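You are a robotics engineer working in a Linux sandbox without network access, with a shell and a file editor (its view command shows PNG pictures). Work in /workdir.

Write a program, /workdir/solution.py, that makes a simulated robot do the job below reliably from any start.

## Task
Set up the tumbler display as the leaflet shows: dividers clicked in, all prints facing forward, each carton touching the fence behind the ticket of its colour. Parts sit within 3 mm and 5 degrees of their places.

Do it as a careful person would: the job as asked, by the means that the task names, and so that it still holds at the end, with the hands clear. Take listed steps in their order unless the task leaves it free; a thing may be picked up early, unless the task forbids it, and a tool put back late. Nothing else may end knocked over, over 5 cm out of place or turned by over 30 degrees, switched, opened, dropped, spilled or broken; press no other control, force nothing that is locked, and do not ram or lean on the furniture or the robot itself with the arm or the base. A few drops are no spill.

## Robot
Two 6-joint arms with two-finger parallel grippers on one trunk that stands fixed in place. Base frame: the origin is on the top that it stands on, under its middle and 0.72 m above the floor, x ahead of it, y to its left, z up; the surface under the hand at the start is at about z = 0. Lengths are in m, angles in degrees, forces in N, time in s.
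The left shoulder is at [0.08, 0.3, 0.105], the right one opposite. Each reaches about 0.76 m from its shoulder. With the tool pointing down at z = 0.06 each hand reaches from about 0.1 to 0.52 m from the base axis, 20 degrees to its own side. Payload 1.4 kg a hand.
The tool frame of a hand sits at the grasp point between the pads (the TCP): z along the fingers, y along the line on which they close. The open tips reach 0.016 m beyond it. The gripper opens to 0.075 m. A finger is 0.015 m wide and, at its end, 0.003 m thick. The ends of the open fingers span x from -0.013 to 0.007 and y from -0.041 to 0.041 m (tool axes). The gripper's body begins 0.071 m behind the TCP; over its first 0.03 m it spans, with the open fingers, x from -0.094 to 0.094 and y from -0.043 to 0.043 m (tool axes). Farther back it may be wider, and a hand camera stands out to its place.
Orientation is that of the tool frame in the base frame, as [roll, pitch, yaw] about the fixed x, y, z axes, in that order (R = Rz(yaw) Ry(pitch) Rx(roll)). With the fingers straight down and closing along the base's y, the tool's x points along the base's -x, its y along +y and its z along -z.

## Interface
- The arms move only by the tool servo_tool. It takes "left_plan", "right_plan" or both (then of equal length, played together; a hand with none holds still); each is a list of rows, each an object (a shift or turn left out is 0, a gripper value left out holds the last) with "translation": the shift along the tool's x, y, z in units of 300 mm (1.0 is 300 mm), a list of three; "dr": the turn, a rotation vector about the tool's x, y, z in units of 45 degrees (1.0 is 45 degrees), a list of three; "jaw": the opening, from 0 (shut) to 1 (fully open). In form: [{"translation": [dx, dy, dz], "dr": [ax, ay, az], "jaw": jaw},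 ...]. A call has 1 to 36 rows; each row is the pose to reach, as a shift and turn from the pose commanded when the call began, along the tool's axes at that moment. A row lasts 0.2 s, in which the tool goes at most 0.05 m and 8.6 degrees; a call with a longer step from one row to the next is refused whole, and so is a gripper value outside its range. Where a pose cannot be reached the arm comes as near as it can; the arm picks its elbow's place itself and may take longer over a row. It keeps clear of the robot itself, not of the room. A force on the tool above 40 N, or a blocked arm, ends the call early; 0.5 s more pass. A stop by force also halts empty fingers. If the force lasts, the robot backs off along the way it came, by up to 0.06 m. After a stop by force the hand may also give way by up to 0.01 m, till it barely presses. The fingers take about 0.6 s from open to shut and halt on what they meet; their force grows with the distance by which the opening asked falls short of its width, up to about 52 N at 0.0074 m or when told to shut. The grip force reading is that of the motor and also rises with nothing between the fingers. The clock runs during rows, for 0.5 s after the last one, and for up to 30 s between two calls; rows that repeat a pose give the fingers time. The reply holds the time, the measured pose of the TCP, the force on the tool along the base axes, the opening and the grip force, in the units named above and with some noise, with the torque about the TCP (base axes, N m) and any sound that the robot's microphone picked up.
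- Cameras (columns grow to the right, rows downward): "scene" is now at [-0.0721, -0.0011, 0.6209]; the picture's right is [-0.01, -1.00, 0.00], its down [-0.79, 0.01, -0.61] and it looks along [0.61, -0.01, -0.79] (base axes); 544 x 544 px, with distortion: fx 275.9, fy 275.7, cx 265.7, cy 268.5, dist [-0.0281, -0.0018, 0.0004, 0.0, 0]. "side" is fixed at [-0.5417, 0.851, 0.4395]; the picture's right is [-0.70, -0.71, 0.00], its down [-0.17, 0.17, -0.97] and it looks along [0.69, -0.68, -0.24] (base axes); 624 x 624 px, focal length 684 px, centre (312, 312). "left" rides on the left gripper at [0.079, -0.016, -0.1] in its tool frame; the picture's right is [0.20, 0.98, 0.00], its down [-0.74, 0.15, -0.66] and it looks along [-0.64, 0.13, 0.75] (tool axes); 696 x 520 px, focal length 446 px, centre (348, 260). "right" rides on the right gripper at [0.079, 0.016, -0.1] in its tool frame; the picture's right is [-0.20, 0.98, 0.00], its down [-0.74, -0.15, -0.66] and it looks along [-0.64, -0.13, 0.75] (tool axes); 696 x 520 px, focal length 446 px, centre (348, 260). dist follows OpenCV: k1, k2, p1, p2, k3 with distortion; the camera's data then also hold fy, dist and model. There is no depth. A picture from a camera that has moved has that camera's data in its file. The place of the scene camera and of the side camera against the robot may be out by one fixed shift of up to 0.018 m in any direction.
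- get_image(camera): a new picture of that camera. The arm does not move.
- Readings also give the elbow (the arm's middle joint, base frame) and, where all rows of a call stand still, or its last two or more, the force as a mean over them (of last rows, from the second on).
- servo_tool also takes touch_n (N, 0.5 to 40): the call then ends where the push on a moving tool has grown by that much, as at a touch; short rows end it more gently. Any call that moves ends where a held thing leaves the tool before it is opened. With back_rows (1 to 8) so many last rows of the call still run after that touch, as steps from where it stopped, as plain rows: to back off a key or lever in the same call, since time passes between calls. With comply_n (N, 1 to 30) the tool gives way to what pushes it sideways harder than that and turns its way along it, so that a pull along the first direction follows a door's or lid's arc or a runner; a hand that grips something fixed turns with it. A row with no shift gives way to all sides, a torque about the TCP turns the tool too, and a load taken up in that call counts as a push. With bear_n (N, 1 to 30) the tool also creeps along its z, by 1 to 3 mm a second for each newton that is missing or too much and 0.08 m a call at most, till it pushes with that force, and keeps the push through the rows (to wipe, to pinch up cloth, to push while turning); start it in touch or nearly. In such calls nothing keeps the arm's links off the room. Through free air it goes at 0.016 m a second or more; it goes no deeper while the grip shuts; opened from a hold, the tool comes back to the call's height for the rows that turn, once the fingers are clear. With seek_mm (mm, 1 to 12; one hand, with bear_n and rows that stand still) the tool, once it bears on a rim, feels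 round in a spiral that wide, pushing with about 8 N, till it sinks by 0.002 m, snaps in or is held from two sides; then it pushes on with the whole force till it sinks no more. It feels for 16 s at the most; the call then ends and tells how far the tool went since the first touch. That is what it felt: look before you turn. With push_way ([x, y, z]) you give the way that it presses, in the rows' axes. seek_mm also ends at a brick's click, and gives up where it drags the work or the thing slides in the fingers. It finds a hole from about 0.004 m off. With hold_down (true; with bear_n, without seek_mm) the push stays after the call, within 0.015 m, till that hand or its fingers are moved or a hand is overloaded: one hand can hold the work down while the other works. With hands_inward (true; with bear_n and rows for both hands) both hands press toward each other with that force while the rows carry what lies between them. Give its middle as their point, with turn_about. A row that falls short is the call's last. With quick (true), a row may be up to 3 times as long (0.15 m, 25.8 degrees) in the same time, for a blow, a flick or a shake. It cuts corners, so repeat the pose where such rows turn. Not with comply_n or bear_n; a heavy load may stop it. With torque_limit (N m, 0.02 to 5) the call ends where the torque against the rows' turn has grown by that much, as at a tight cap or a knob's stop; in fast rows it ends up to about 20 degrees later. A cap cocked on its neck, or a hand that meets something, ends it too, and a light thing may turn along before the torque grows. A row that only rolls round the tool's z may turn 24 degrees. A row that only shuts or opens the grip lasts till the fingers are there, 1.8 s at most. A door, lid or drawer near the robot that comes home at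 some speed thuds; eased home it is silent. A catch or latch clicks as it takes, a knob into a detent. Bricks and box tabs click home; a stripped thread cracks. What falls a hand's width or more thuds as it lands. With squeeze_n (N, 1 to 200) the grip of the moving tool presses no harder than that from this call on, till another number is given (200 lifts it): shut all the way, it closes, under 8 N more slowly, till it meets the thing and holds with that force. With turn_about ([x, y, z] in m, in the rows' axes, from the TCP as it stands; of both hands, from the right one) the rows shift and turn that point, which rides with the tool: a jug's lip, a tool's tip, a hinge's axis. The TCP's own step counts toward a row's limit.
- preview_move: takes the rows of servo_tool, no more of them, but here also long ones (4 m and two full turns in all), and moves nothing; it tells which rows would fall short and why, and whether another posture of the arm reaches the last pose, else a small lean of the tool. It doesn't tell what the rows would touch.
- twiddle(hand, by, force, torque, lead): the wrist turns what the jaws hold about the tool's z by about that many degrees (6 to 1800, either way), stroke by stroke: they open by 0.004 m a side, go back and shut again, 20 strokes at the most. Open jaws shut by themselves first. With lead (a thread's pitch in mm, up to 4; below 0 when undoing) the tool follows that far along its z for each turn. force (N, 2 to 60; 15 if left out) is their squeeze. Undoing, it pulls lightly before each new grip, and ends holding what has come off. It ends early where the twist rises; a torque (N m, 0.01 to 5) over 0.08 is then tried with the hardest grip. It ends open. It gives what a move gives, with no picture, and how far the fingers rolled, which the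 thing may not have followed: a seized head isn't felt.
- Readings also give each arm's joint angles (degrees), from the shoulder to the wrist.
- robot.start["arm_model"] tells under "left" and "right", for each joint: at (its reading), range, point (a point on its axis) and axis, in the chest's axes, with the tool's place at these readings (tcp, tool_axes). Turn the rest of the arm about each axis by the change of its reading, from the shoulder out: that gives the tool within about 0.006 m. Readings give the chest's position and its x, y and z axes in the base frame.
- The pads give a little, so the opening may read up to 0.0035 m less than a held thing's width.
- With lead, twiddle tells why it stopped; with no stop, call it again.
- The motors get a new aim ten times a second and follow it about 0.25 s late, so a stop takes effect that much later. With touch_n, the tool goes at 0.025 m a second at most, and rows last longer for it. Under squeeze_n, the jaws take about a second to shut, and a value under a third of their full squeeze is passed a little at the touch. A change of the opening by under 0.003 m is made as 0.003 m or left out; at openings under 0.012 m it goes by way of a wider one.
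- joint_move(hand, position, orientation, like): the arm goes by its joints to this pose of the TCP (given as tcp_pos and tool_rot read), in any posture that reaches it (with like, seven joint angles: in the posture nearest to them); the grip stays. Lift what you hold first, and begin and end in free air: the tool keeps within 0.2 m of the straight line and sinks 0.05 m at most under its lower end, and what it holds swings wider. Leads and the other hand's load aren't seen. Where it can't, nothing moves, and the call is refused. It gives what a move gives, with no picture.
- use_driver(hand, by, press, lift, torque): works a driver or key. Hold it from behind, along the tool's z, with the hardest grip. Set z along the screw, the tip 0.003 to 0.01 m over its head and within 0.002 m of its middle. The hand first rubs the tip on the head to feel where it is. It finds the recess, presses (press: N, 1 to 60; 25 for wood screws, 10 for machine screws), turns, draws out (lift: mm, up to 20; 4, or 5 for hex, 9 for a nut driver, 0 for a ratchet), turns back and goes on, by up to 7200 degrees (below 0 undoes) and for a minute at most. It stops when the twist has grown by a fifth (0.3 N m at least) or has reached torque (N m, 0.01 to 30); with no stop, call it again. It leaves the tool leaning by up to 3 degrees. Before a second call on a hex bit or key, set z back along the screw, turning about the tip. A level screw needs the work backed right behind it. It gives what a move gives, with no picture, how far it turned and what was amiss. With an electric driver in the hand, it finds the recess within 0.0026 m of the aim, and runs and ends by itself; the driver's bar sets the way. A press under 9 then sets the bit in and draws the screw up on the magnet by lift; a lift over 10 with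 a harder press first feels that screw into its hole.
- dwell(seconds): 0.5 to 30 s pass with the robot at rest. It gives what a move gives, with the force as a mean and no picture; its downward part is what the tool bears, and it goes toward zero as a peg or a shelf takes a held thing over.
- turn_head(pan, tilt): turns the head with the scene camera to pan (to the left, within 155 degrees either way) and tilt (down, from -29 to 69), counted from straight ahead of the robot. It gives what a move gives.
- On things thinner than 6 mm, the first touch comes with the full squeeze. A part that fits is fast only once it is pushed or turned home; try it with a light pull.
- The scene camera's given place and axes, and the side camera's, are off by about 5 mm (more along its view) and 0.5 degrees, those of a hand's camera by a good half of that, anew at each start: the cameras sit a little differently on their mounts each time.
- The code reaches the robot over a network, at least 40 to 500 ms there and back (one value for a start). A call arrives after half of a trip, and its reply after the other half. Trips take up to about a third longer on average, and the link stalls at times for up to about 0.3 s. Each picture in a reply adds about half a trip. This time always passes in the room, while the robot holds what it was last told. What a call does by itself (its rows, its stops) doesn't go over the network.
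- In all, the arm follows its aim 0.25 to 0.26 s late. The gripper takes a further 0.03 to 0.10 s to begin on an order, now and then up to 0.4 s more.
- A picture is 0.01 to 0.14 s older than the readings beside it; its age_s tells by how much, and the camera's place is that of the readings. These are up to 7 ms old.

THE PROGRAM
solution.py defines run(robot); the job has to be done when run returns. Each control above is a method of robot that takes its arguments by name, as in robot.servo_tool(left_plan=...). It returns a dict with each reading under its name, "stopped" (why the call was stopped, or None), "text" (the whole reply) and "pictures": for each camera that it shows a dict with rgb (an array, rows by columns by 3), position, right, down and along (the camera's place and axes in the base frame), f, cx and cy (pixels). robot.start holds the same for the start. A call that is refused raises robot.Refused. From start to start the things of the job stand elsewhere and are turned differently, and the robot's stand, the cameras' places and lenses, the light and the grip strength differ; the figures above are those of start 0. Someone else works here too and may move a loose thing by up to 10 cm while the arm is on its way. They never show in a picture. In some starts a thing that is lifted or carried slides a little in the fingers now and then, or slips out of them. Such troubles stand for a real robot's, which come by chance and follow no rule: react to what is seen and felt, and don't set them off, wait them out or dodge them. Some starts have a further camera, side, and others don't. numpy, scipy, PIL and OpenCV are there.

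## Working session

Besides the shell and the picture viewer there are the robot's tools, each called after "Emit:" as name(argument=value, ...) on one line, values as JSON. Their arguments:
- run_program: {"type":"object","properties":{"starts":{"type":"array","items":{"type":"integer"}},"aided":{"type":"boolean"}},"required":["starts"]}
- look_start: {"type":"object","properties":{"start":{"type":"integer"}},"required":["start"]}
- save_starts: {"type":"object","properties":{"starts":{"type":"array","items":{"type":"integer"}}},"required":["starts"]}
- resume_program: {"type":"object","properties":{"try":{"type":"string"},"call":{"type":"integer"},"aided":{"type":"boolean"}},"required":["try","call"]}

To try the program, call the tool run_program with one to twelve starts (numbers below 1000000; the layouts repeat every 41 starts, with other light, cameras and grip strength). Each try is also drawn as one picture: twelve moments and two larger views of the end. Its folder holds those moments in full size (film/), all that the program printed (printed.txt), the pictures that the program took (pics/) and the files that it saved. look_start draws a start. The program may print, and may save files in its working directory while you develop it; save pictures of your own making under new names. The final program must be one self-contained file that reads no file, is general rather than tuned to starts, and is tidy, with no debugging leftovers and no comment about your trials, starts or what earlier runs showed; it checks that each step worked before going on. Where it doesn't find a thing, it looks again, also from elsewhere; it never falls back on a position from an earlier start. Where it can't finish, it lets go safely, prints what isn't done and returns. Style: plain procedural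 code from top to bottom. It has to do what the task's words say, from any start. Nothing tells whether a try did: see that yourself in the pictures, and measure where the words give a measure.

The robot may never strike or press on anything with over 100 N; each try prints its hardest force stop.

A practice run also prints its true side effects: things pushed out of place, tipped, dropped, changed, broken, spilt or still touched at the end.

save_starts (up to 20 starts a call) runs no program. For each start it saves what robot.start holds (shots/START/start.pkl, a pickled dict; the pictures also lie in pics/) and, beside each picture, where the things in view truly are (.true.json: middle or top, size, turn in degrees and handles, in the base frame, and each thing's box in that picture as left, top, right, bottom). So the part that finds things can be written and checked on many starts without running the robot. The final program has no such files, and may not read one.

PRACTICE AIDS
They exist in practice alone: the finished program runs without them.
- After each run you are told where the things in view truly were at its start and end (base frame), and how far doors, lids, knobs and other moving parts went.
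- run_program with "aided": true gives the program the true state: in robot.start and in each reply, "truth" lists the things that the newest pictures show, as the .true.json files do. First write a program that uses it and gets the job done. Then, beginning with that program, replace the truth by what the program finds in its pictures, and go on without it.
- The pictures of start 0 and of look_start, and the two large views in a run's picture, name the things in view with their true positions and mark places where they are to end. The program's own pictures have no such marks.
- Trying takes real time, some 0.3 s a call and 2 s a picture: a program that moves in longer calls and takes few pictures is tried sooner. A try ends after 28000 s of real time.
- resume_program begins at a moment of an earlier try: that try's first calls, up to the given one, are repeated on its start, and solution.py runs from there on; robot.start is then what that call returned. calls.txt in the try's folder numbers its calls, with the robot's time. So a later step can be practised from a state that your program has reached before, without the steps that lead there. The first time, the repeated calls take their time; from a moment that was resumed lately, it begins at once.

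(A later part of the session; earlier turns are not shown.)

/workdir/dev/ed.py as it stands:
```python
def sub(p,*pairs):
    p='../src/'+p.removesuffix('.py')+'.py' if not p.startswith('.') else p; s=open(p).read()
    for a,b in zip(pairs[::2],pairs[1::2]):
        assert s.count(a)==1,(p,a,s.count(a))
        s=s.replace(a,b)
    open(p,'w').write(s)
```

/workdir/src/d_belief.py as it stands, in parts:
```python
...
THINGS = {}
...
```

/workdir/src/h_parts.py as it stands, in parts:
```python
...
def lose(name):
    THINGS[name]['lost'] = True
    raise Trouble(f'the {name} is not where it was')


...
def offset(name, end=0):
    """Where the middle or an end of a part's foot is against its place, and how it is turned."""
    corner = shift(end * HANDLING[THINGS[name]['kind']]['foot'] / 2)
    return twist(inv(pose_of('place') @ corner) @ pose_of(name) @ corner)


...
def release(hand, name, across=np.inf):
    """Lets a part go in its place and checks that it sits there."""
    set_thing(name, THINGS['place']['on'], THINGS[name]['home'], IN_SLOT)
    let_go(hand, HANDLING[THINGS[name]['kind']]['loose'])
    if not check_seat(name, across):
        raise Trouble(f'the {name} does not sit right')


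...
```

```bash
cd /workdir; ls runs | cut -c1-3 | uniq -c | tail -20; python3 dev/cx.py 036 037 038 039 040 041 042 043 044 049 050 051 2>/dev/null | tail -120 | cut -c1-130
```

```text
      6 031
      2 032
      2 033
      1 034
      6 035
      6 036
      1 037
      1 038
      6 039
      1 041
      1 042
      6 043
      1 044
      2 045
      1 046
      1 047
      2 048
      1 049
      1 050
      3 051
036_start272 yell meas err x   0.0 y   0.5 sd 0.3 | pushed x  -0.5 tilt   0.1 | true x  -0.4 y  0.9 yaw 0 | seat x  -1.6 y  2.1 
036_start272 yell meas err x   0.0 y   0.5 sd 0.3 | pushed x   0.1 tilt   0.0 | true x   2.6 y  0.1 yaw 0 | seat x   2.6 y  1.9 
036_start272 yell meas err x   0.0 y   0.5 sd 0.3 | pushed x   0.4 tilt   0.1 | true x   2.6 y  0.1 yaw 0 | seat x   2.6 y  1.3 
036_start272 pink meas err x  -1.0 y   0.3 sd 0.3 | pushed x  -1.1 tilt   0.2 | true x  -0.7 y  0.0 yaw 0 | seat x  -1.6 y -0.7 
036_start272 blue meas err x   0.2 y   1.0 sd 0.3 | pushed x  -0.9 tilt   0.3 | true x  -0.9 y -0.9 yaw 0 | seat x  -1.5 y  0.0 
036_start273 yell meas err x   0.0 y   0.1 sd 0.3 | pushed x   1.4 tilt  -0.0 | true x   1.5 y  0.1 yaw 0 | seat x  -1.3 y  2.2 
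036_start273 pink meas err x  -0.4 y   0.8 sd 0.3 | pushed x   0.8 tilt  -0.0 | true x   1.0 y -0.2 yaw 0 | seat x   0.5 y  0.0 
036_start273 blue meas err x  -0.1 y   1.2 sd 0.4 | pushed x   1.5 tilt  -0.3 | true x   1.7 y  1.2 yaw 0 | seat x   0.7 y  1.3 
036_start274 yell meas err x   0.8 y  -0.7 sd 0.4 | pushed x   0.8 tilt  -0.2 | true x  -0.5 y  1.3 yaw 0 | seat x   0.0 y  1.0 
036_start274 pink meas err x  -0.3 y   0.1 sd 0.3 | pushed x  -1.2 tilt   0.2 | true x  -1.4 y -0.1 yaw 0 | seat x   0.4 y -0.3 
036_start274 blue meas err x   0.4 y   1.7 sd 0.3 | pushed x   0.4 tilt  -0.1 | true x  -0.2 y -0.8 yaw 0 | seat x   1.4 y  1.2 
036_start275 yell meas err x   0.1 y   2.4 sd 0.5 | pushed x  -0.4 tilt   0.0 | true x  -0.1 y -1.4 yaw 0 | seat x   0.0 y  0.5 
036_start275 pink meas err x   0.7 y   2.1 sd 0.4 | pushed x  -1.5 tilt   0.2 | true x  -1.1 y -0.6 yaw 0 | seat x  -1.5 y  0.1 
036_start275 pink meas err x   0.7 y   2.1 sd 0.4 | pushed x  -0.9 tilt   0.2 | true x   1.1 y -1.0 yaw 0 | seat x   0.3 y  0.1 
036_start275 blue meas err x   0.1 y   2.0 sd 0.4 | pushed x   0.4 tilt  -0.0 | true x   0.1 y -0.2 yaw 0 | seat x   0.1 y  0.2 
036_start276 yell meas err x  -0.3 y   1.9 sd 0.3 | pushed x  -1.0 tilt   0.4 | true x  -1.0 y -0.6 yaw 0 | seat x  -0.9 y  2.6 
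036_start276 pink meas err x  -0.1 y   1.6 sd 0.4 | pushed x  -0.2 tilt   0.3 | true x   0.0 y -0.3 yaw 0 | seat x  -0.7 y  0.3 
036_start276 blue meas err x  -0.9 y   2.0 sd 0.2 | pushed x   0.4 tilt   0.0 | true x   1.1 y  0.0 yaw 0 | seat x   0.0 y  0.7 
036_start277 yell meas err x   0.4 y   1.3 sd 0.3 | pushed x   0.5 tilt   0.2 | true x   1.2 y -0.8 yaw 0 | seat x   0.7 y  0.7 
036_start277 pink meas err x  -0.4 y   0.9 sd 0.3 | pushed x   1.2 tilt   0.1 | true x   1.4 y -0.7 yaw 0 | seat x   0.6 y  0.4 
036_start277 blue meas err x   0.1 y   2.6 sd 0.4 | pushed x   0.0 tilt   0.1 | true x  -0.6 y -0.7 yaw 0 | seat x  -0.8 y  0.2 
039_start251 yell meas err x  -0.9 y  -1.1 sd 0.4 | pushed x  -0.5 tilt   0.3 | true x   0.9 y  0.8 yaw -1 | seat x   2.0 y  1.2 
039_start251 yell meas err x  -0.4 y  -1.4 sd 0.3 | pushed x   0.3 tilt   0.2 | true x   0.9 y  0.8 yaw -1 | seat x   2.0 y  1.2 
039_start262 yell meas err x  -3.1 y   4.2 sd 0.9 | pushed x   1.0 tilt  -0.0 | true x   2.8 y  1.0 yaw 0 | seat x   0.6 y  2.6 
039_start262 pink meas err x  -1.8 y  -0.4 sd 0.7 | pushed x   0.0 tilt  -0.2 | true x   1.5 y -0.5 yaw 0 | seat x   0.2 y -1.9 
039_start262 pink meas err x  -1.4 y  -0.7 sd 0.6 | pushed x   0.3 tilt   0.2 | true x   1.5 y -0.5 yaw 0 | seat x   0.2 y -1.9 
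039_start262 pink meas err x  -1.0 y  -0.4 sd 0.6 | pushed x  -0.3 tilt  -0.1 | true x   1.5 y -0.5 yaw 0 | seat x   0.2 y -1.9 
039_start262 blue meas err x  -0.1 y   0.2 sd 0.2 | pushed x   0.1 tilt   0.3 | true x  -1.4 y  3.2 yaw -3 | seat x  -2.6 y  4.6 
039_start262 blue meas err x  -0.4 y   0.6 sd 0.5 | pushed x  -0.2 tilt   0.4 | true x  -1.4 y  3.2 yaw -3 | seat x  -2.6 y  4.6 
039_start262 blue meas err x  -2.8 y   0.4 sd 0.6 | pushed x  -0.4 tilt   0.3 | true x   0.9 y -1.4 yaw -1 | seat x   0.2 y  0.1 
039_start262 blue meas err x  -0.6 y   0.3 sd 4.1 | pushed x  -1.0 tilt  -0.0 | true x   0.9 y -1.4 yaw -1 | seat x   0.2 y  0.1 
039_start278 yell meas err x   0.6 y  -0.8 sd 0.4 | pushed x  -1.8 tilt  -0.0 | true x  -1.4 y -0.5 yaw 0 | seat x  -2.3 y -1.7 
039_start278 pink meas err x   1.0 y  -0.5 sd 2.2 | pushed x   0.1 tilt   0.0 | true x  -1.7 y -0.3 yaw 0 | seat x  -2.6 y  0.1 
039_start278 blue meas err x   3.3 y  -0.7 sd 2.4 | pushed x   0.6 tilt  -0.2 | true x  -2.5 y -0.9 yaw 0 | seat x  -2.8 y -0.1 
039_start278 blue meas err x   4.0 y  -1.3 sd 2.9 | pushed x  -2.0 tilt   0.3 | true x  -2.5 y -0.9 yaw 0 | seat x  -2.8 y -0.1 
039_start278 blue meas err x   2.6 y  -0.2 sd 3.3 | pushed x  -1.3 tilt   0.3 | true x  -2.5 y -0.9 yaw 0 | seat x  -2.8 y -0.1 
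039_start278 blue meas err x   3.1 y  -1.2 sd 3.6 | pushed x  -1.5 tilt   0.0 | true x  -2.5 y -0.9 yaw 0 | seat x  -2.8 y -0.1 
039_start279 yell meas err x   0.1 y  -0.5 sd 0.4 | pushed x   0.6 tilt   0.1 | true x  -0.7 y  0.9 yaw 0 | seat x  -1.5 y  1.2 
039_start279 pink meas err x  -0.1 y   0.9 sd 0.3 | pushed x  -0.1 tilt   0.0 | true x   0.4 y -0.8 yaw 0 | seat x  -0.1 y  0.5 
039_start279 blue meas err x   0.0 y   3.1 sd 0.3 | pushed x   0.7 tilt   0.0 | true x  -0.4 y -1.4 yaw 0 | seat x  -0.7 y  0.2 
039_start279 blue meas err x   0.0 y   2.4 sd 0.3 | pushed x  -0.2 tilt  -0.0 | true x  -0.4 y -1.4 yaw 0 | seat x  -0.7 y  0.2 
039_start280 yell meas err x   1.1 y  -2.0 sd 0.6 | pushed x  -0.3 tilt   0.1 | true x  -0.7 y  0.7 yaw 0 | seat x  -1.1 y -1.0 
039_start280 yell meas err x   2.4 y  -2.9 sd 0.7 | pushed x   0.4 tilt  -0.2 | true x  -0.7 y  0.7 yaw 0 | seat x  -1.1 y -1.0 
039_start280 pink meas err x   0.4 y   0.0 sd 4.7 | pushed x   1.0 tilt   0.0 | true x   1.4 y  0.2 yaw 0 | seat x   1.9 y -1.4 
039_start280 pink meas err x  -2.3 y  -3.0 sd 4.8 | pushed x   1.3 tilt   0.1 | true x   1.4 y  0.2 yaw 0 | seat x   1.9 y -1.4 
039_start280 blue meas err x   3.4 y  -4.3 sd 1.5 | pushed x   0.9 tilt  -0.2 | true x  -2.5 y -0.8 yaw 0 | seat x  -2.7 y -1.1 
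039_start280 blue meas err x   3.9 y  -6.1 sd 2.6 | pushed x   0.8 tilt  -0.3 | true x  -2.5 y -0.8 yaw 0 | seat x  -2.7 y -1.1 
042_start251 pink meas err x   0.5 y   0.8 sd 0.4 | pushed x  -0.1 tilt  -0.0 | true x  -0.7 y  0.6 yaw -1 | seat x   0.7 y -1.2 
042_start251 pink meas err x   0.8 y  -0.1 sd 0.4 | pushed x   1.5 tilt  -0.3 | true x  -0.7 y  0.6 yaw -1 | seat x   0.7 y -1.2 
042_start251 pink meas err x   0.3 y   0.3 sd 0.4 | pushed x  -0.1 tilt  -0.1 | true x  -0.7 y  0.6 yaw -1 | seat x   0.7 y -1.2 
043_start262 yell meas err x  -3.7 y  -2.5 sd 1.8 | pushed x  -3.5 tilt   0.8 | true x   1.0 y  0.6 yaw 0 | seat x   0.7 y -1.3 
043_start262 yell meas err x  -5.1 y  -1.9 sd 1.4 | pushed x  -2.0 tilt   0.7 | true x   1.0 y  0.6 yaw 0 | seat x   0.7 y -1.3 
043_start262 yell meas err x  -4.6 y  -1.9 sd 1.2 | pushed x  -1.9 tilt   0.9 | true x   1.0 y  0.6 yaw 0 | seat x   0.7 y -1.3 
043_start262 yell meas err x  -4.8 y  -1.8 sd 1.2 | pushed x  -2.7 tilt   0.8 | true x   1.0 y  0.6 yaw 0 | seat x   0.7 y -1.3 
043_start262 pink meas err x  -2.1 y  -0.3 sd 1.5 | pushed x  -0.3 tilt  -0.3 | true x   2.1 y  0.1 yaw 0 | seat x   1.1 y -1.6 
043_start262 blue meas err x  -3.9 y   0.4 sd 1.7 | pushed x  -0.5 tilt   0.3 | true x  -1.8 y  1.0 yaw 1 | seat x  -2.7 y  0.8 
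043_start262 blue meas err x  -4.0 y   0.5 sd 1.6 | pushed x   0.7 tilt   0.4 | true x  -1.8 y  1.0 yaw 1 | seat x  -2.7 y  0.8 
043_start262 blue meas err x  -3.8 y  -0.1 sd 1.2 | pushed x  -0.8 tilt   1.0 | true x  -1.8 y  1.0 yaw 1 | seat x  -2.7 y  0.8 
043_start262 blue meas err x  -2.8 y  -0.2 sd 1.4 | pushed x   1.1 tilt   0.5 | true x  -1.8 y  1.0 yaw 1 | seat x  -2.7 y  0.8 
043_start262 blue meas err x   1.7 y  -0.5 sd 1.3 | pushed x  -1.0 tilt   0.1 | true x  -0.2 y  0.2 yaw 0 | seat x  -0.7 y -0.1 
043_start262 blue meas err x   0.7 y  -0.4 sd 1.3 | pushed x   0.6 tilt  -0.0 | true x  -0.2 y  0.2 yaw 0 | seat x  -0.7 y -0.1 
043_start262 blue meas err x  -1.6 y  -0.4 sd 1.3 | pushed x   2.8 tilt  -0.3 | true x  -0.2 y  0.2 yaw 0 | seat x  -0.7 y -0.1 
043_start262 blue meas err x   1.3 y  -0.7 sd 1.3 | pushed x   0.7 tilt  -0.2 | true x  -0.2 y  0.2 yaw 0 | seat x  -0.7 y -0.1 
043_start281 yell meas err x   0.4 y   0.9 sd 0.4 | pushed x  -0.1 tilt   0.2 | true x   1.3 y -0.4 yaw 0 | seat x   1.8 y  1.9 
043_start281 pink meas err x  -0.1 y   1.0 sd 0.4 | pushed x  -0.4 tilt   0.3 | true x   0.2 y  0.1 yaw 0 | seat x   1.1 y  0.4 
043_start281 blue meas err x  -1.6 y   2.1 sd 0.2 | pushed x  -1.6 tilt   0.2 | true x   1.7 y -0.2 yaw 0 | seat x   0.9 y  1.3 
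043_start281 blue meas err x  -1.9 y   1.3 sd 0.2 | pushed x   0.8 tilt   0.3 | true x   1.7 y -0.2 yaw 0 | seat x   0.9 y  1.3 
043_start281 blue meas err x  -1.2 y   1.8 sd 0.4 | pushed x  -1.3 tilt   0.1 | true x   1.7 y -0.2 yaw 0 | seat x   0.9 y  1.3 
043_start281 blue meas err x  -1.3 y   2.0 sd 0.2 | pushed x   0.1 tilt   0.2 | true x   1.7 y -0.2 yaw 0 | seat x   0.9 y  1.3 
043_start281 pink meas err x   0.8 y   0.4 sd 0.8 | pushed x  -0.2 tilt   0.4 | true x   1.5 y -0.3 yaw 0 | seat x   0.6 y  0.5 
043_start281 pink meas err x  -0.2 y   0.6 sd 0.7 | pushed x  -0.6 tilt   0.5 | true x   1.5 y -0.3 yaw 0 | seat x   0.6 y  0.5 
043_start281 pink meas err x   0.3 y   0.9 sd 0.8 | pushed x   0.9 tilt   0.2 | true x   1.5 y -0.3 yaw 0 | seat x   0.6 y  0.5 
043_start283 yell meas err x   2.2 y  -1.5 sd 1.5 | pushed x  -0.5 tilt   0.0 | true x  -3.2 y -0.6 yaw 0 | seat x  -2.4 y -1.5 
043_start283 pink meas err x   7.0 y  -3.6 sd 4.7 | pushed x   2.5 tilt  -0.5 | true x  -0.5 y  0.1 yaw -1 | seat x   0.0 y  0.3 
043_start283 pink meas err x   5.6 y  -4.3 sd 5.3 | pushed x   2.2 tilt  -0.6 | true x  -0.5 y  0.1 yaw -1 | seat x   0.0 y  0.3 
043_start283 pink meas err x   5.6 y  -2.8 sd 5.6 | pushed x   1.3 tilt  -0.7 | true x  -0.5 y  0.1 yaw -1 | seat x   0.0 y  0.3 
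043_start283 pink meas err x   5.4 y  -3.6 sd 5.9 | pushed x   1.4 tilt  -0.5 | true x  -0.5 y  0.1 yaw -1 | seat x   0.0 y  0.3 
043_start283 blue meas err x   2.9 y  -4.3 sd 4.8 | pushed x   0.0 tilt   0.1 | true x  -2.6 y -0.9 yaw 0 | seat x  -2.5 y  0.7 
043_start284 yell meas err x   0.0 y  -0.9 sd 1.1 | pushed x  -0.0 tilt   0.1 | true x  -1.5 y  0.6 yaw 1 | seat x  -1.7 y  2.9 
043_start284 yell meas err x  -3.7 y   3.6 sd 1.3 | pushed x  -0.6 tilt   0.0 | true x   3.2 y -1.1 yaw 1 | seat x   2.0 y  0.0 
043_start284 yell meas err x  -0.3 y   0.0 sd 0.4 | pushed x  -1.0 tilt   0.1 | true x  -0.9 y -1.3 yaw 1 | seat x  -0.2 y -0.7 
043_start284 yell meas err x   0.2 y  -0.1 sd 1.0 | pushed x   0.3 tilt   0.1 | true x  -0.9 y -1.3 yaw 1 | seat x  -0.2 y -0.7 
043_start284 pink meas err x  -0.2 y   1.9 sd 0.4 | pushed x  -1.1 tilt   0.2 | true x   0.1 y -0.6 yaw 0 | seat x   2.2 y  2.9 
043_start284 blue meas err x   0.2 y   1.0 sd 0.4 | pushed x  -0.1 tilt   0.1 | true x   1.2 y  0.2 yaw 0 | seat x   1.2 y  1.1 
051_start253 yell meas err x  -1.4 y  -0.3 sd 0.3 | pushed x   0.5 tilt  -0.4 | true x   1.1 y  0.1 yaw 0 | seat x   1.4 y  0.5 
051_start253 pink meas err x   0.0 y   0.9 sd 0.3 | pushed x  -0.6 tilt   0.2 | true x   1.4 y  0.2 yaw 0 | seat x   1.8 y  0.2 
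051_start253 pink meas err x   0.4 y   0.4 sd 0.4 | pushed x   1.9 tilt  -0.3 | true x   1.4 y  0.2 yaw 0 | seat x   1.8 y  0.2 
051_start253 blue meas err x  -0.6 y   2.4 sd 0.2 | pushed x   0.9 tilt   0.1 | true x   0.0 y -1.2 yaw 0 | seat x   1.0 y -0.3 
051_start253 pink meas err x  -0.3 y   0.0 sd 0.8 | pushed x  -0.1 tilt  -0.0 | true x  -0.8 y  0.0 yaw 0 | seat x  -0.1 y  0.4 
051_start285 yell meas err x   2.0 y  -0.6 sd 0.3 | pushed x   0.9 tilt  -0.3 | true x  -1.8 y -0.5 yaw 0 | seat x  -1.5 y  0.1 
051_start285 yell meas err x   2.4 y  -0.4 sd 0.3 | pushed x   1.3 tilt  -0.3 | true x  -1.8 y -0.5 yaw 0 | seat x  -1.5 y  0.1 
051_start285 pink meas err x  -0.3 y  -1.8 sd 1.9 | pushed x  -0.1 tilt  -0.1 | true x  -0.4 y -0.6 yaw 0 | seat x  -1.0 y  0.0 
051_start285 blue meas err x   1.8 y  -1.9 sd 0.7 | pushed x  -0.2 tilt  -0.1 | true x  -3.0 y -0.2 yaw 0 | seat x  -2.1 y  0.5 
051_start286 yell meas err x   1.5 y  -1.6 sd 0.3 | pushed x   0.5 tilt  -0.2 | true x  -0.8 y  0.6 yaw -1 | seat x  -0.7 y -0.6 
051_start286 pink meas err x   3.1 y  -0.5 sd 0.7 | pushed x   0.8 tilt  -0.0 | true x  -2.6 y -0.6 yaw 0 | seat x  -2.3 y -0.5 
051_start286 pink meas err x   3.3 y  -0.2 sd 1.1 | pushed x   0.5 tilt  -0.2 | true x  -2.6 y -0.6 yaw 0 | seat x  -2.3 y -0.5 
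051_start286 blue meas err x   3.6 y   0.2 sd 0.6 | pushed x   0.6 tilt  -0.0 | true x  -3.5 y -0.1 yaw 0 | seat x  -3.0 y  0.5 
051_start286 blue meas err x  -0.2 y   0.9 sd 1.2 | pushed x   0.4 tilt   0.1 | true x   0.7 y  0.9 yaw -1 | seat x   1.7 y  1.8 
051_start286 blue meas err x   1.6 y   0.5 sd 1.0 | pushed x   0.0 tilt  -0.1 | true x  -1.2 y -0.3 yaw 0 | seat x  -0.4 y  0.1 
99 mean [ 0.17  0.03  0.07 -0.14 -0.17  0.35] sd [2.23 1.06 0.29 1.51 0.84 1.18]
[[ 1.    0.38 -0.65 -0.5   0.32  0.12]
 [ 0.38  1.   -0.66  0.    0.06  0.05]
 [-0.65 -0.66  1.    0.11 -0.21  0.01]
 [-0.5   0.    0.11  1.   -0.28  0.05]
 [ 0.32  0.06 -0.21 -0.28  1.   -0.06]
 [ 0.12  0.05  0.01  0.05 -0.06  1.  ]]
```

```bash
cd /workdir/dev; python3 - <<'E'
from ed import sub
sub('h_parts', """    kind, thing, looks = THINGS[name]['kind'], THINGS[name], 0
""", """    kind, thing, sideways = THINGS[name]['kind'], THINGS[name], []
""")
sub('h_parts', """            right = (np.abs(offset(name)) <= limits).all() and abs(offset(name)[0]) < across
            looks += 1
            if right or looks == 2:
                return right
    return False if looks else lose(name)""", """            sideways.append(offset(name)[0])
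            right = (np.abs(offset(name)) <= limits).all() and abs(np.mean(sideways)) < across
            if right or len(sideways) == 2:
                return right
    return False if sideways else lose(name)""")
sub('i_cartons', "release(hand, name, 0.0024 if THINGS[name]['seatings'] < 3 else np.inf)",
 "release(hand, name, 0.0015 + 0.0003 * THINGS[name]['seatings'] ** 1.5)")
E
cd ..; cat src/l_survey.py src/f_search.py
```

```text
# ---------------------------------------------------------------- looking round

CARTONS = [colour + ' carton' for colour in LANES]
# What stands on the table, with its height.
STANDING = {'header rack': 0.2, 'leaflet stand': 0.27, 'deck': 0.04, 'divider rack': 0.07,
            **dict.fromkeys(CARTONS, 0.13), 'ticket rack': 0.05}


def begin(robot):
    """Sets up what is known of the robot itself."""
    WORLD['robot'] = robot
    for hand in HANDS:
        ARMS[hand] = dict(bias=np.zeros(6), slot=new_slot(), lead=np.zeros(6), trim=np.zeros(6), heard='', away=None,
                          K=make_view(robot.start['pictures'][hand])['K'])
        WORLD['errors'][ARMS[hand]['slot'], ARMS[hand]['slot']] = np.diag(JOINT_ERRORS ** 2)
        set_thing(hand + ' camera', hand, camera_mount(hand), (3, 3, 3, 0.3, 0.3, 0.3))
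        set_thing(hand + ' fingers', hand, np.eye(4), [0] * 6, shape=finger_shape(hand, OPENING))
    set_thing('mast', None, np.eye(4), (9, 9, 9, 0, 0, 0))
    set_thing('head', 'mast', make_view(robot.start['pictures']['scene'])['T'], [0] * 6)
    set_thing('scene camera', 'head', np.eye(4), (3, 3, 5, 0.5, 0.5, 0.5))
    read(robot.start)
    for arm in ARMS.values():
        arm['aim'] = arm['seen'] = arm['q']


def way_up(hand):
    """A way to the parking place that needs no knowledge of the room: the fingertips rise straight up first."""
    start = pose_of(hand)
    heights, tilts = np.meshgrid(np.linspace(0, 0.24 - start[2, 3], 30), np.arange(60) * DEG, indexing='ij')
    q = ik(hand, shift(z=heights) @ start @ turn(1, -tilts))
    way = q[np.arange(30), (np.minimum(slack(q), 3) - tilts).argmax(1)]
    way = np.vstack([true_angles(hand), way[slack(way) > 0]])
    return np.vstack([way, np.linspace(way[-1], PARKED[hand], 60)[1:]])


def calibrate(hand):
    """Finds where a hand's camera sits from how it sees the fingers."""
    view = take_view(hand)
    locate({**view, 'free': view['bare']}, hand + ' fingers')


def missing():
    names = [*STANDING, *(name for name, thing in THINGS.items() if thing['kind'] in TELLING)]
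    return [name for name in names if name not in THINGS or THINGS[name].get('lost') and THINGS[name]['on'] is None]


def find(view, name, least=0.35):
    """Looks for a thing anywhere on the table, or round where it was; a rack comes with its parts.
    A carton that was lost may have fallen over; a plate lies on the table, on a rack or where it was laid.
    Tells whether it was found with at least this rating."""
    known, kind = name in THINGS, kind_of(name)
    area = (pose_of(name)[:2, 3], 0.25 + 0.2 * len(THINGS[name].get('decoys', []))) if known else ((0.3, 0), 0.75)
    rests, sizes = [np.eye(4)] + [LYING['carton']] * (known and name in CARTONS), (50, 50, 0.1, 0.02, 0.02, 10)
    if kind in TELLING:
        rests = shift(z=[0, 0.021] + [pose_of(name)[2, 3]] * int(pose_of(name)[2, 3] > 0.1)) @ LYING[kind]
        sizes = (50, 50, 10, 7, 7, 10)
    rating, T = max((search(view, name, rest, *area) for rest in rests), key=lambda pair: pair[0])
    if rating < least:
        return False
    set_thing(name, None, T, sizes, kind=kind, shape=SHAPES[kind])
    if name in CARTONS:
        THINGS[name].update(colour=name.split()[0], votes=np.zeros(4))
    for part, at in {} if known else RACKS.get(name, {}).items():
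        set_thing(part, name, at, IN_SLOT, kind=part.split()[0], shape=SHAPES[part.split()[0]])
        if 'ticket' in part:
            THINGS[part].update(votes=np.zeros(4), paints=np.zeros(3))
    THINGS[name]['lost'] = not locate(view, name, False)
    for part in [name] + riders_of(name):
        if 'votes' in THINGS[part]:
            read_print(view, part)
    return not THINGS[name]['lost']


def nearer_first(point):
    return sorted(HANDS, key=lambda hand: norm(point[:2] - BASE[hand][:2]))


def survey():
    """Finds what is missing: with the head, which turns if need be, and where that can't see, with a free hand."""
    robot, (pan, tilt) = WORLD['robot'], WORLD['robot'].start['head pan, tilt']
    for swing in (0, 30, -30):
        if missing():
            if swing:
                robot.turn_head(pan=pan + swing, tilt=tilt)
            view = take_view('scene')
            for name in missing():
                find(view, name)
            if swing:
                robot.turn_head(pan=pan, tilt=tilt)
    table, view = spots(range(75, 600, 25), range(-650, 651, 25), [20]), None
    table = table[np.min([norm(table - BASE[hand], axis=1) for hand in HANDS], 0) < 0.55]
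    table = table[gap(table[:, None], 0, obstacles(*missing())[1:]) > 0]
    need = np.where(gap(table[:, None], 0, boxes_of(set(missing()) & set(THINGS))) < 0.1, 8.0, 1.0)
    for _ in range(12):
        if set(missing()) <= {'leaflet stand'}:
            break
        need[visible(view or take_view('scene'), table)] *= 0.25
        around = norm(table[:, None] - table, axis=2) < 0.08
        k = (around @ need).argmax()
        need[around[k]] *= 0.4
        set_thing('spot', None, shift(*table[k, :2]), [0] * 6, shape=SHAPES['spot'])
        WORLD['unknown'] = [box(shift(0.65), (1000, 2000, max(STANDING.get(name, 0.04) for name in missing()) / MM))]
        for hand in nearer_first(table[k]):
            if not riders_of(hand) and watch(hand, 'spot'):
                view = take_view(hand)
                for name in sorted(set(STANDING) & set(THINGS), key=lambda name: name in missing()):
                    if THINGS[name]['on'] is None and locate(view, name):
                        THINGS[name]['lost'] = False
                for name in missing():
                    find(view, name)
                park(hand)
                break
        WORLD['unknown'] = []
    if 'leaflet stand' in THINGS:
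        THINGS['leaflet stand']['lost'] = False
    for name in set(missing()) - {'leaflet stand'}:
        raise Trouble(f'the {name} is nowhere to be seen')


def inspect(name, hands, facing=ANYHOW):
    """Takes a close look at a thing with the first of these hands that can. Tells whether it was seen."""
    for hand in hands:
        if not riders_of(hand):
            base = THINGS[name]['on']
            if base in HANDS:
                base = None
            else:
                park(other(hand))
            if watch(hand, name, *[base] * bool(base), facing=facing):
                parts = [part for part in riders_of(base or name) if 'votes' in THINGS[part] and part != name]
                return name in look([hand], *[base] * bool(base), name, *parts)
    return False


def read_tickets():
    """Looks at the tickets in their rack for their colours and their fronts. Tells whether the colours are clear."""
    tickets = list(RACKS['ticket rack'])
    for name in riders_of('ticket rack') * 2:
        if THINGS[name]['votes'].max() < 0.25 or THINGS[name]['paints'].max() < 0.5:
            inspect(name, nearer_first(pose_of(name)[:3, 3]), FACE_ON)
    usual, paints = np.sign(sum(THINGS[name]['votes'] for name in tickets)), np.array([THINGS[name]['paints'] for name in tickets])
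    colours = linear_sum_assignment(-paints)[1]
    for name, colour in zip(tickets, colours):
        THINGS[name].update(colour=list(LANES)[colour], votes=THINGS[name]['votes'] + 0.2 * usual)
        face_front(name)
        DEV.say('  ticket', name, THINGS[name]['colour'], g(THINGS[name]['paints']), g(THINGS[name]['votes'], 2))  #D
    return np.median(paints[range(3), colours]) > 0.4


def get_to_know():
    """Looks closely at all things of the job, for their exact places, their colours and their fronts."""
    survey()
    for hand in HANDS:
        inspect('deck', [hand])
    for name in ('divider rack', 'header rack', 'ticket rack'):
        hands = nearer_first(pose_of(name)[:3, 3])
        if not inspect(name, hands, FACE_ON if name == 'ticket rack' else ANYHOW):
            inspect(name, hands[::-1])
    read_tickets()

# ---------------------------------------------------------------- finding things anywhere on the table

# Ranges of hue (degrees) and of saturation.
PAINTS = {'green': (100, 165, 0.3, 1), 'red': (345, 16, 0.45, 1), 'slate': (185, 275, 0.03, 0.33),
          'yellow': (39, 64, 0.48, 1), 'pink': (310, 358, 0.2, 0.7), 'blue': (192, 225, 0.33, 1),
          'wood': (18, 38, 0.42, 0.85), 'table': (15, 55, 0.17, 0.5), 'bare': (15, 55, 0.17, 0.85),
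          'white': (0, 359.9, 0, 0.2)}


def spots(xs, ys, zs):
    return np.array(np.meshgrid(xs, ys, zs)).reshape(3, -1).T * MM


# Points that tell a plate's top from its foot, for they don't show its paint: the notches beside a divider's tab,
# the fence's round corners, a ticket's price.
TELLING = {'divider': spots((-49, -45, 45, 49), (-2, 2), (3, 6)), 'fence': spots((-104.3, 104.3), (-1.5, 1.5), [35.3]),
           'ticket': spots(range(-16, 17, 2), [0], range(22, 32, 2))}


def kind_of(name):
    return 'carton' if 'carton' in name else THINGS[name]['kind'] if name in THINGS else name


def paints_of(plate):
    return {'fence': ['slate'], 'header': ['green', 'white']}.get(plate, [THINGS[plate].get('colour', 'white')])


def marks_of(name, rest):
    """Points on a thing with the paints that they show, in equal shares. The first set is the most telling.
    A carton may rest on any of its faces."""
    if 'carton' in name:
        heights = (30, 60, 90, 118)
        points = carry(rest, np.vstack([spots((-22, 0, 22), (-22, 0, 22), [125.2]), spots((-28.2, 28.2), (-23, 23), heights),
                                        spots((-23, 23), (-28.2, 28.2), heights)]))
        top = points[:, 2] > points[:, 2].max() - 0.003
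        return [([name.split()[0]], points[top]), ([name.split()[0]], points[~top])]
    if kind_of(name) in TELLING:
        length, thick, height = SIZE[kind_of(name)]
        xs, zs = np.linspace(-0.4, 0.4, 5) * length, np.array([0.2, 0.5, 0.8]) * height
        around = np.vstack([spots(xs, [0], (-8, height + 8)), spots((-length / 2 - 8, length / 2 + 8), [0], zs)])
        return [(paints_of(name), carry(rest, spots(xs, [-thick / 2 - 0.2], zs))), (['bare'], carry(rest, around))]
    tickets = np.add.outer((-62, 0, 62), (-19, 0, 19)).ravel()
    return {'deck': [(['red'], spots(range(-115, 116, 23), (-82, -68), [18.2])),
                     (['slate'], spots((-115, -66, 0, 66, 115), (-40, -10, 20, 50), [18.2]))],
            'header rack': [(['green'], spots(range(-96, 97, 32), [-2.2], (50, 85, 120, 150, 188))),
                            (['wood'], spots(range(-105, 106, 35), (-58.2, -22), [21.2]))],
            'divider rack': [(['wood'], np.vstack([spots((-50.2, 50.2), range(-70, 71, 20), [10]),
                                                   spots((-30, 0, 30), (-70, -40, 0, 40, 70), [15.7])])),
                             (['white'], spots((-42, 0, 42), (-60, -20, 20, 60), [62.2])),
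                             (['table'], np.vstack([spots((-75, 75), (-60, 0, 60), [1]), spots((-30, 30), (-105, 105), [1])]))],
            'ticket rack': [(list(LANES), np.vstack([spots(tickets, (-1.7, 1.7), (20, 39)), spots(tickets, [0], [43.2])])),
                            (['wood'], np.vstack([spots(range(-90, 91, 30), (-13.2, 13.2), [8]),
                                                  spots(range(-90, 91, 30), (-8, 8), [15.2])]))],
            'leaflet stand': [(['white'], carry(LEAFLET_LEAN, spots(range(-200, 201, 50), [-2], range(15, 300, 46)))),
                              (['table'], np.vstack([spots(range(-200, 201, 40), [-20], [1]), spots((-230, 230), (0, 20), [1])]))]}[name]


def painted(view, paints):
    """Where the picture shows one of these paints."""
    hue, saturation, value = cv2.split(cv2.cvtColor(view['rgb'] / 255, cv2.COLOR_RGB2HSV))
    out = np.zeros(hue.shape, bool)
    for paint in paints:
        first, last, least, most = PAINTS[paint]
        out |= (((hue - first) % 360 <= (last - first) % 360) & (saturation >= least) & (saturation <= most)
                & (value > np.median(value) * (0.6 if paint == 'white' else 0.2)))
    return out


def edge_match(view, uv, normals, reach):
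    """From 1 for points on an edge of their direction in the picture to 0 for those a reach away."""
    ways = np.rint(np.arctan2(normals[..., 1], normals[..., 0]) * WAYS / np.pi).astype(int) % WAYS
    far = pixel(view['far'].transpose(1, 2, 0), uv)
    return np.maximum(0, 1 - np.take_along_axis(far, ways[..., None], -1)[..., 0] / reach)


def guesses(view, model, marks, near, within):
    """Poses on the table, not far from a point, at which the marks fall on their paints and the model on edges."""
    camera, masks = pose_of(view['camera']), [painted(view, paints) for paints, _ in marks]
    pixels = np.argwhere(masks[0] & (view['free'] > 1))[:, ::-1]
    pixels = pixels[RANDOM.integers(len(pixels), size=100000)] if len(pixels) else pixels
    rays = np.c_[pixels, np.ones(len(pixels))] @ inv(view['K']).T @ camera[:3, :3].T
    yaw, points = RANDOM.uniform(-np.pi, np.pi, len(rays)), marks[0][1][RANDOM.integers(len(marks[0][1]), size=len(rays))]
    lengths = (points[:, 2] - camera[2, 3]) / np.minimum(rays[:, 2], -0.01)
    tries = np.c_[(camera[:3, 3] + rays * lengths[:, None] - carry(turn(2, yaw), points[:, None])[:, 0])[:, :2], yaw]
    tries = tries[norm(tries[:, :2] - near, axis=1) < within][:20000]
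    some = RANDOM.permutation(np.flatnonzero(model['points'][:, 2] > 0.002))[:60]
    ends = np.array([model['points'][some], model['points'][some] + model['ways'][some] * 2 * MM], np.float32)
    for reach in (12, 8, 5) if len(tries) else ():
        if reach < 12:
            tries = np.vstack([tries, np.repeat(tries, 60, 0) + RANDOM.normal(size=(60 * len(tries), 3)) * reach * (MM, MM, DEG)])
        poses = (inv(camera) @ place(*tries.T)).astype(np.float32)
        uv, ahead = (project(view, carry(poses, points)) for points in ends)
        score = 0.1 + edge_match(view, uv, (ahead - uv)[..., ::-1] * (1, -1), reach).mean(1)
        for mask, (_, points) in zip(masks, marks):
            points = carry(poses, points.astype(np.float32))
            uv = project(view, points)
            score *= (0.05 + np.where(points[..., 2] < pixel(view['free'], uv), pixel(mask, uv), 0.3).mean(1)) ** 0.7
        rest, tries = tries[np.argsort(-score)[:3000]], []
        while len(rest) and len(tries) < 60:
            tries.append(rest[0])
            rest = rest[np.hypot(norm(rest[:, :2] - rest[0, :2], axis=1) / 0.015, wrap(rest[:, 2] - rest[0, 2]) / 0.3) > 1]
        tries = np.array(tries)
    return place(*tries.T)


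def search(view, name, rest, near, within):
    """Looks for a thing that rests on the table in a certain way, within a distance of a point.
    Gives how well the best pose fits, from 0 to 1, and that pose."""
    camera, marks, kind = pose_of(view['camera']), marks_of(name, rest), kind_of(name)
    riders = riders_of(name)
    solids = [(SHAPES[kind], rest)] + [(THINGS[part]['shape'], THINGS[part]['at']) for part in riders]
    if name not in THINGS:
        solids += [(SHAPES[part.split()[0]], at) for part, at in RACKS.get(name, {}).items()]
    model, own = joined(solids), [box(at, *part) for solid, at in solids for part in solid['blocks']]
    others = boxes_of([thing for thing in THINGS if thing != name and thing not in riders])
    masks, found = [np.dstack([painted(view, [paint]) for paint in paints]) for paints, _ in marks], []

    def rating(T, share=None):
        boxes, seen_as = own + [(to_box @ T, half) for to_box, half in others], inv(camera) @ T
        if share is None:
            k, uv, normals = in_sight(view, model, seen_as, boxes)
            share = edge_match(view, uv, normals, 6).sum() / (len(k) + 10)
        for mask, (_, points) in zip(masks, marks):
            at = carry(seen_as, points)
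            uv = project(view, at)
            seen = (at[:, 2] < pixel(view['free'], uv)) & ~hidden(points, inv(seen_as)[:3, 3], boxes)
            hits = (pixel(mask, uv[seen]).sum(0) * mask.shape[2] + 0.3) / (seen.sum() + 1.5)
            share *= np.minimum(hits, 1).prod() ** (1 / len(marks) / len(hits))
        return share

    def fits_in(T):
        if kind not in TELLING:
            return gap(carry(T, model['points'][::9]), 0, others) > -0.015
        alike = THINGS[name].get('decoys', []) + [box(pose_of('deck'), (258, 180, 90), (0, 0, -20))] * (kind == 'fence')
        return gap(carry(T, model['points']), 0, others + alike) > -0.004

    for T in sorted(filter(fits_in, guesses(view, model, marks, near, within)), key=rating, reverse=True)[:6]:
        spread = np.diag([8 * MM, 8 * MM, 3 * MM, 1 * DEG, 1 * DEG, 7 * DEG])
        z, _, share, seen = fit(view, model, inv(camera) @ T, spread, own + [(to_box @ T, half) for to_box, half in others])
        T = T @ nudge(spread @ z)
        level = place(*T[:2, 3], yaw_of(T))
        if kind not in TELLING or fits_in(level):
            found.append((rating(T, share * seen / (seen + 10)), level @ rest))
    DEV.say('  find', name, rest[2, 2] < 0.5, g(sorted([x[0] for x in found])[::-1][:3], 2), found and f(max(found, key=lambda pair: pair[0])[1]))  #D
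    return max(found, key=lambda pair: pair[0], default=(0, None))


def visible(view, points):
    """Which of these points (base frame) the camera sees."""
    camera = pose_of(view['camera'])
    at = carry(inv(camera), points)
    return (at[:, 2] > 0.02) & (at[:, 2] < pixel(view['free'], project(view, at))) & ~hidden(points, camera[:3, 3], boxes_of(THINGS))


def shown(view, points):
    """The pixels of those of these points that the camera sees."""
    return project(view, carry(inv(pose_of(view['camera'])), points[visible(view, points)]))


def shows_face(view, name):
    """Tells whether a view shows a standing plate's paint where its upper half should be."""
    length, thick, height = SIZE[kind_of(name)]
    points = spots(np.linspace(-0.42, 0.42, 8) * length, (-thick / 2 - 0.2, thick / 2 + 0.2), (0.6 * height, 0.9 * height))
    return pixel(painted(view, paints_of(name)), shown(view, carry(pose_of(name), points))).sum() > 5


def read_print(view, name):
    """Adds what a view shows of a carton or a ticket to the votes for which of its four sides is the front.
    A carton has a pale oval in front and a bar code at the back; a ticket has a dark price in front, and a colour."""
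    thing = THINGS[name]
    for side in range(0, 4, 1 if thing['kind'] == 'carton' else 2):
        face = pose_of(name) @ turn(2, side * 90 * DEG) @ shift(y=-(SIZE[thing['kind']][1] / 2 + 0.2) * MM)
        eye = (inv(face) @ pose_of(view['camera']))[:3, 3]
        if -eye[1] < 0.25 * norm(eye):
            continue
        if thing['kind'] == 'ticket':
            uv = shown(view, carry(face, spots(range(-18, 19, 2), [0], range(17, 34, 2))))
            if len(uv) > 100 and thing['on'] == 'ticket rack':
                thing['paints'] += [pixel(painted(view, [paint]), uv).mean() for paint in LANES]
                dark, light = np.percentile(pixel(view['rgb'], uv).sum(1), (8, 75))
                thing['votes'][[side, 2 - side]] += np.array([2, -2]) * (0.6 - dark / light) * (np.ptp(uv, axis=0).min() > 14)
            continue
        tints = [np.log(pixel(view['rgb'], shown(view, carry(face, spots(xs, [0], zs)))) + 8) for xs, zs in
                 (((-20, -14, 14, 20), (96, 101, 118)), ((-18, 18), (45, 52, 59, 66)), ((-15, -5, 5, 15), (13, 17)))]
        plain, oval, bars = (tint - tint.mean(1, keepdims=True) for tint in tints)
        for front, patch in ((side, oval), ((side + 2) % 4, bars)):
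            if len(plain) > 2 and len(patch) > 2:
                paint = np.median(plain, 0)
                thing['votes'][front] += (np.clip(1 - patch @ paint / (paint @ paint), 0, 0.8).mean() - 0.3) * len(patch) / 8


def read_ends(view, name):
    """How clearly a view shows that a carton's frame has its foot at the right end: there, the print isn't plain."""
    vote = 0
    for side in range(4):
        face = pose_of(name) @ turn(2, side * 90 * DEG) @ shift(y=-0.0282)
        eye = (inv(face) @ pose_of(view['camera']))[:3, 3]
        plain, *ends = [np.log(pixel(view['rgb'], shown(view, carry(face, spots(xs, [0], zs)))) + 8) for xs, zs in
                        (((-24, 24), range(30, 96, 13)), (range(-15, 16, 5), (5, 9, 13, 17)), (range(-15, 16, 5), (108, 112, 116, 120)))]
        for sign, end in zip((1, -1), ends):
            if -eye[1] > 0.25 * norm(eye) and len(plain) > 3 and len(end) > 7:
                vote += sign * (np.percentile(norm(end - np.median(plain, 0), axis=1), 60) - 0.25)
    return vote


def read_top(view, name):
    """How clearly a view shows that a plate's frame has its top at the right edge."""
    (length, _, height), telling = SIZE[kind_of(name)], TELLING[kind_of(name)]
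    face = spots(np.linspace(-0.4, 0.4, 9) * length, [0], np.linspace(0.2, 0.8, 5) * height)
    uv = [project(view, carry(inv(pose_of(view['camera'])) @ pose_of(name), points))
          for points in (telling, telling * (1, 1, -1) + (0, 0, height * MM), face)]
    there, mirrored, plain = (np.log(pixel(view['rgb'], at) + 8) for at in uv)
    odd = norm(there - np.median(plain, 0), axis=1) - norm(mirrored - np.median(plain, 0), axis=1)
    return (odd * (pixel(view['free'], uv[0]) > 1) * (pixel(view['free'], uv[1]) > 1)).mean()


def face_front(name):
    """Turns a carton's or a ticket's frame to its front, as the votes stand. Tells whether they are clear."""
    thing = THINGS[name]
    front = thing['votes'].argmax()
    if front:
        displace(name, (0, 0, 0, 0, 0, front * 90 * DEG), ON_TABLE if thing['kind'] == 'carton' else IN_SLOT)
        thing['votes'] = np.roll(thing['votes'], -front)
    return thing['votes'][0] > thing['votes'][1:].max() + 0.3
```

```bash
cd /workdir; cat dev/fl.sh; bash dev/fl.sh runs/051_start285 | tail -60 | cut -c1-220; cat dev/mv2.py | head -40
```

```text
grep -n '^DROP\|^RAISE\|^CRASH\|^DRAG [fdt]\|  drag [lr]\|^PINCH\|pinched\|  perch\|pass on\|  top \|in seat\|^PLAN\|^DONE\|^TURN\|^PUT\|stopped' $1/out.txt | cut -c1-140 | tail -n +${2:-1} | head -${3:-50}
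114:PLAN header 0 0.659030392766018 left [-80.0 0.0 80.0 | 171.7 -0.0 54.1]
159:DONE header [0.7 0.3 -0.8 | -1.1 0.3 0.3]
166:PLAN divider 1 -99 0.9081632653061225 right [0.0 0.0 35.0 | 0.0 150.0 0.0]
218:DONE divider 1 [-0.2 -0.2 0.7 | -0.6 -0.1 0.0]
225:PLAN divider 2 -33 0.9081632653061225 right [0.0 0.0 35.0 | 0.0 150.0 0.0]
276:DONE divider 2 [0.0 -0.5 0.5 | -0.8 -0.0 -0.1]
283:PLAN divider 3 33 0.9081632653061225 right [0.0 0.0 35.0 | 0.0 150.0 0.0]
330:DONE divider 3 [-0.3 -0.5 0.2 | -0.6 -0.6 -0.2]
337:PLAN divider 4 99 0.6987337556424841 right [0.0 0.0 35.0 | 0.0 150.0 0.0]
388:DONE divider 4 [-0.5 -0.5 0.9 | -1.0 0.1 -0.0]
395:PLAN fence 0 0.42930693958516225 right [0.0 0.0 31.0 | -173.9 0.0 46.6]
444:DONE fence [0.1 -0.0 -0.7 | 1.1 -0.2 0.0]
451:TURN yellow carton right [178.9 -96.9 0.0 | 0.0 0.0 115.4]
465:PLAN yellow carton -66 0.9076715097430647 right [0.0 0.0 89.7 | 0.0 157.5 0.0]
535:DONE yellow carton [-1.5 0.2 0.1 | 0.1 0.1 0.0]
544:PLAN pink carton 0 1.0581632653061224 right [0.0 0.0 89.0 | 0.0 150.0 0.0]
604:DONE pink carton [-0.7 -0.3 0.0 | -0.2 -0.3 -0.4]
609:TURN blue carton right [422.9 -429.1 0.0 | 0.0 0.0 -72.3]
623:PLAN blue carton 66 0.5759371607100154 right [0.0 0.0 104.0 | 0.0 150.0 0.0]
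684:DONE blue carton [-1.9 0.7 -0.3 | 0.1 -0.2 -0.1]
777:PLAN ticket 2 -66 0.9367529785672905 right [0.0 0.0 37.0 | 0.0 180.0 0.0]
842:DONE ticket 2 [-0.2 0.1 -0.9 | 0.9 -0.0 0.0]
846:PLAN ticket 3 0 0.9396455094517319 right [0.0 0.0 36.2 | 0.0 172.5 0.0]
856:DROP ticket 3 [378.3 -401.2 44.1 | 9.0 -3.8 -39.8]
857:RAISE 1 the ticket 3 slipped out of the fingers @ approach travel drive grip send check_grips call 773
863:  in seat ticket 3 right [np.False_]
869:  in seat ticket 3 right [np.False_, np.False_]
941:RAISE 2 the ticket 3 is not where it was @ set_up persist do_step pick_up examine lose call 807
947:  in seat ticket 3 right [np.False_]
953:  in seat ticket 3 right [np.False_, np.False_]
1025:RAISE 3 the ticket 3 is not where it was @ set_up persist do_step pick_up examine lose call 838
1031:  in seat ticket 3 right [np.False_]
1037:  in seat ticket 3 right [np.False_, np.False_]
1167:RAISE 4 the ticket 3 is nowhere to be seen @ run set_up persist recover check_table survey call 888
1172:  in seat ticket 3 right [np.False_]
1177:  in seat ticket 3 left [np.False_, np.False_]
1307:RAISE 5 the ticket 3 is nowhere to be seen @ run set_up persist recover check_table survey call 937
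1312:  in seat ticket 3 right [np.False_]
1318:  in seat ticket 3 right [np.False_, np.False_]
1448:RAISE 6 the ticket 3 is nowhere to be seen @ run set_up persist recover check_table survey call 986
1453:  in seat ticket 3 right [np.False_]
1458:  in seat ticket 3 left [np.False_, np.False_]
1588:RAISE 7 the ticket 3 is nowhere to be seen @ run set_up persist recover check_table survey call 1035
1593:  in seat ticket 3 right [np.False_]
1598:  in seat ticket 3 left [np.False_, np.False_]
1728:RAISE 8 the ticket 3 is nowhere to be seen @ run set_up persist recover check_table survey call 1084
1730:RAISE 9 the ticket 3 is nowhere to be seen @ _run_code <module> run run set_up persist call 1084
import sys,cv2,numpy as np
# usage: mv2.py RUN:n[:x0,y0,x1,y1] ...
ims=[]
for a in sys.argv[1:]:
    p=a.split(':'); i=cv2.imread(f'/workdir/runs/{p[0]}/v{int(p[1]):03d}.jpg')
    if len(p)>2: x0,y0,x1,y1=map(int,p[2].split(',')); i=i[y0:y1,x0:x1]
    s=min(520/i.shape[0],696/i.shape[1]); i=cv2.resize(i,None,fx=s,fy=s,interpolation=cv2.INTER_CUBIC)
    o=np.zeros((520,696,3),'u1'); o[:i.shape[0],:i.shape[1]]=i[:520,:696]; ims.append(o)
c=1 if len(ims)==1 else 2 if len(ims)<=4 else 3
while len(ims)%c: ims.append(ims[0]*0)
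im=np.vstack([np.hstack(ims[i:i+c]) for i in range(0,len(ims),c)])
if im.shape[1]>1600: im=cv2.resize(im,None,fx=1600/im.shape[1],fy=1600/im.shape[1],interpolation=cv2.INTER_AREA)
cv2.imwrite('/workdir/pics/a.png',im)
```

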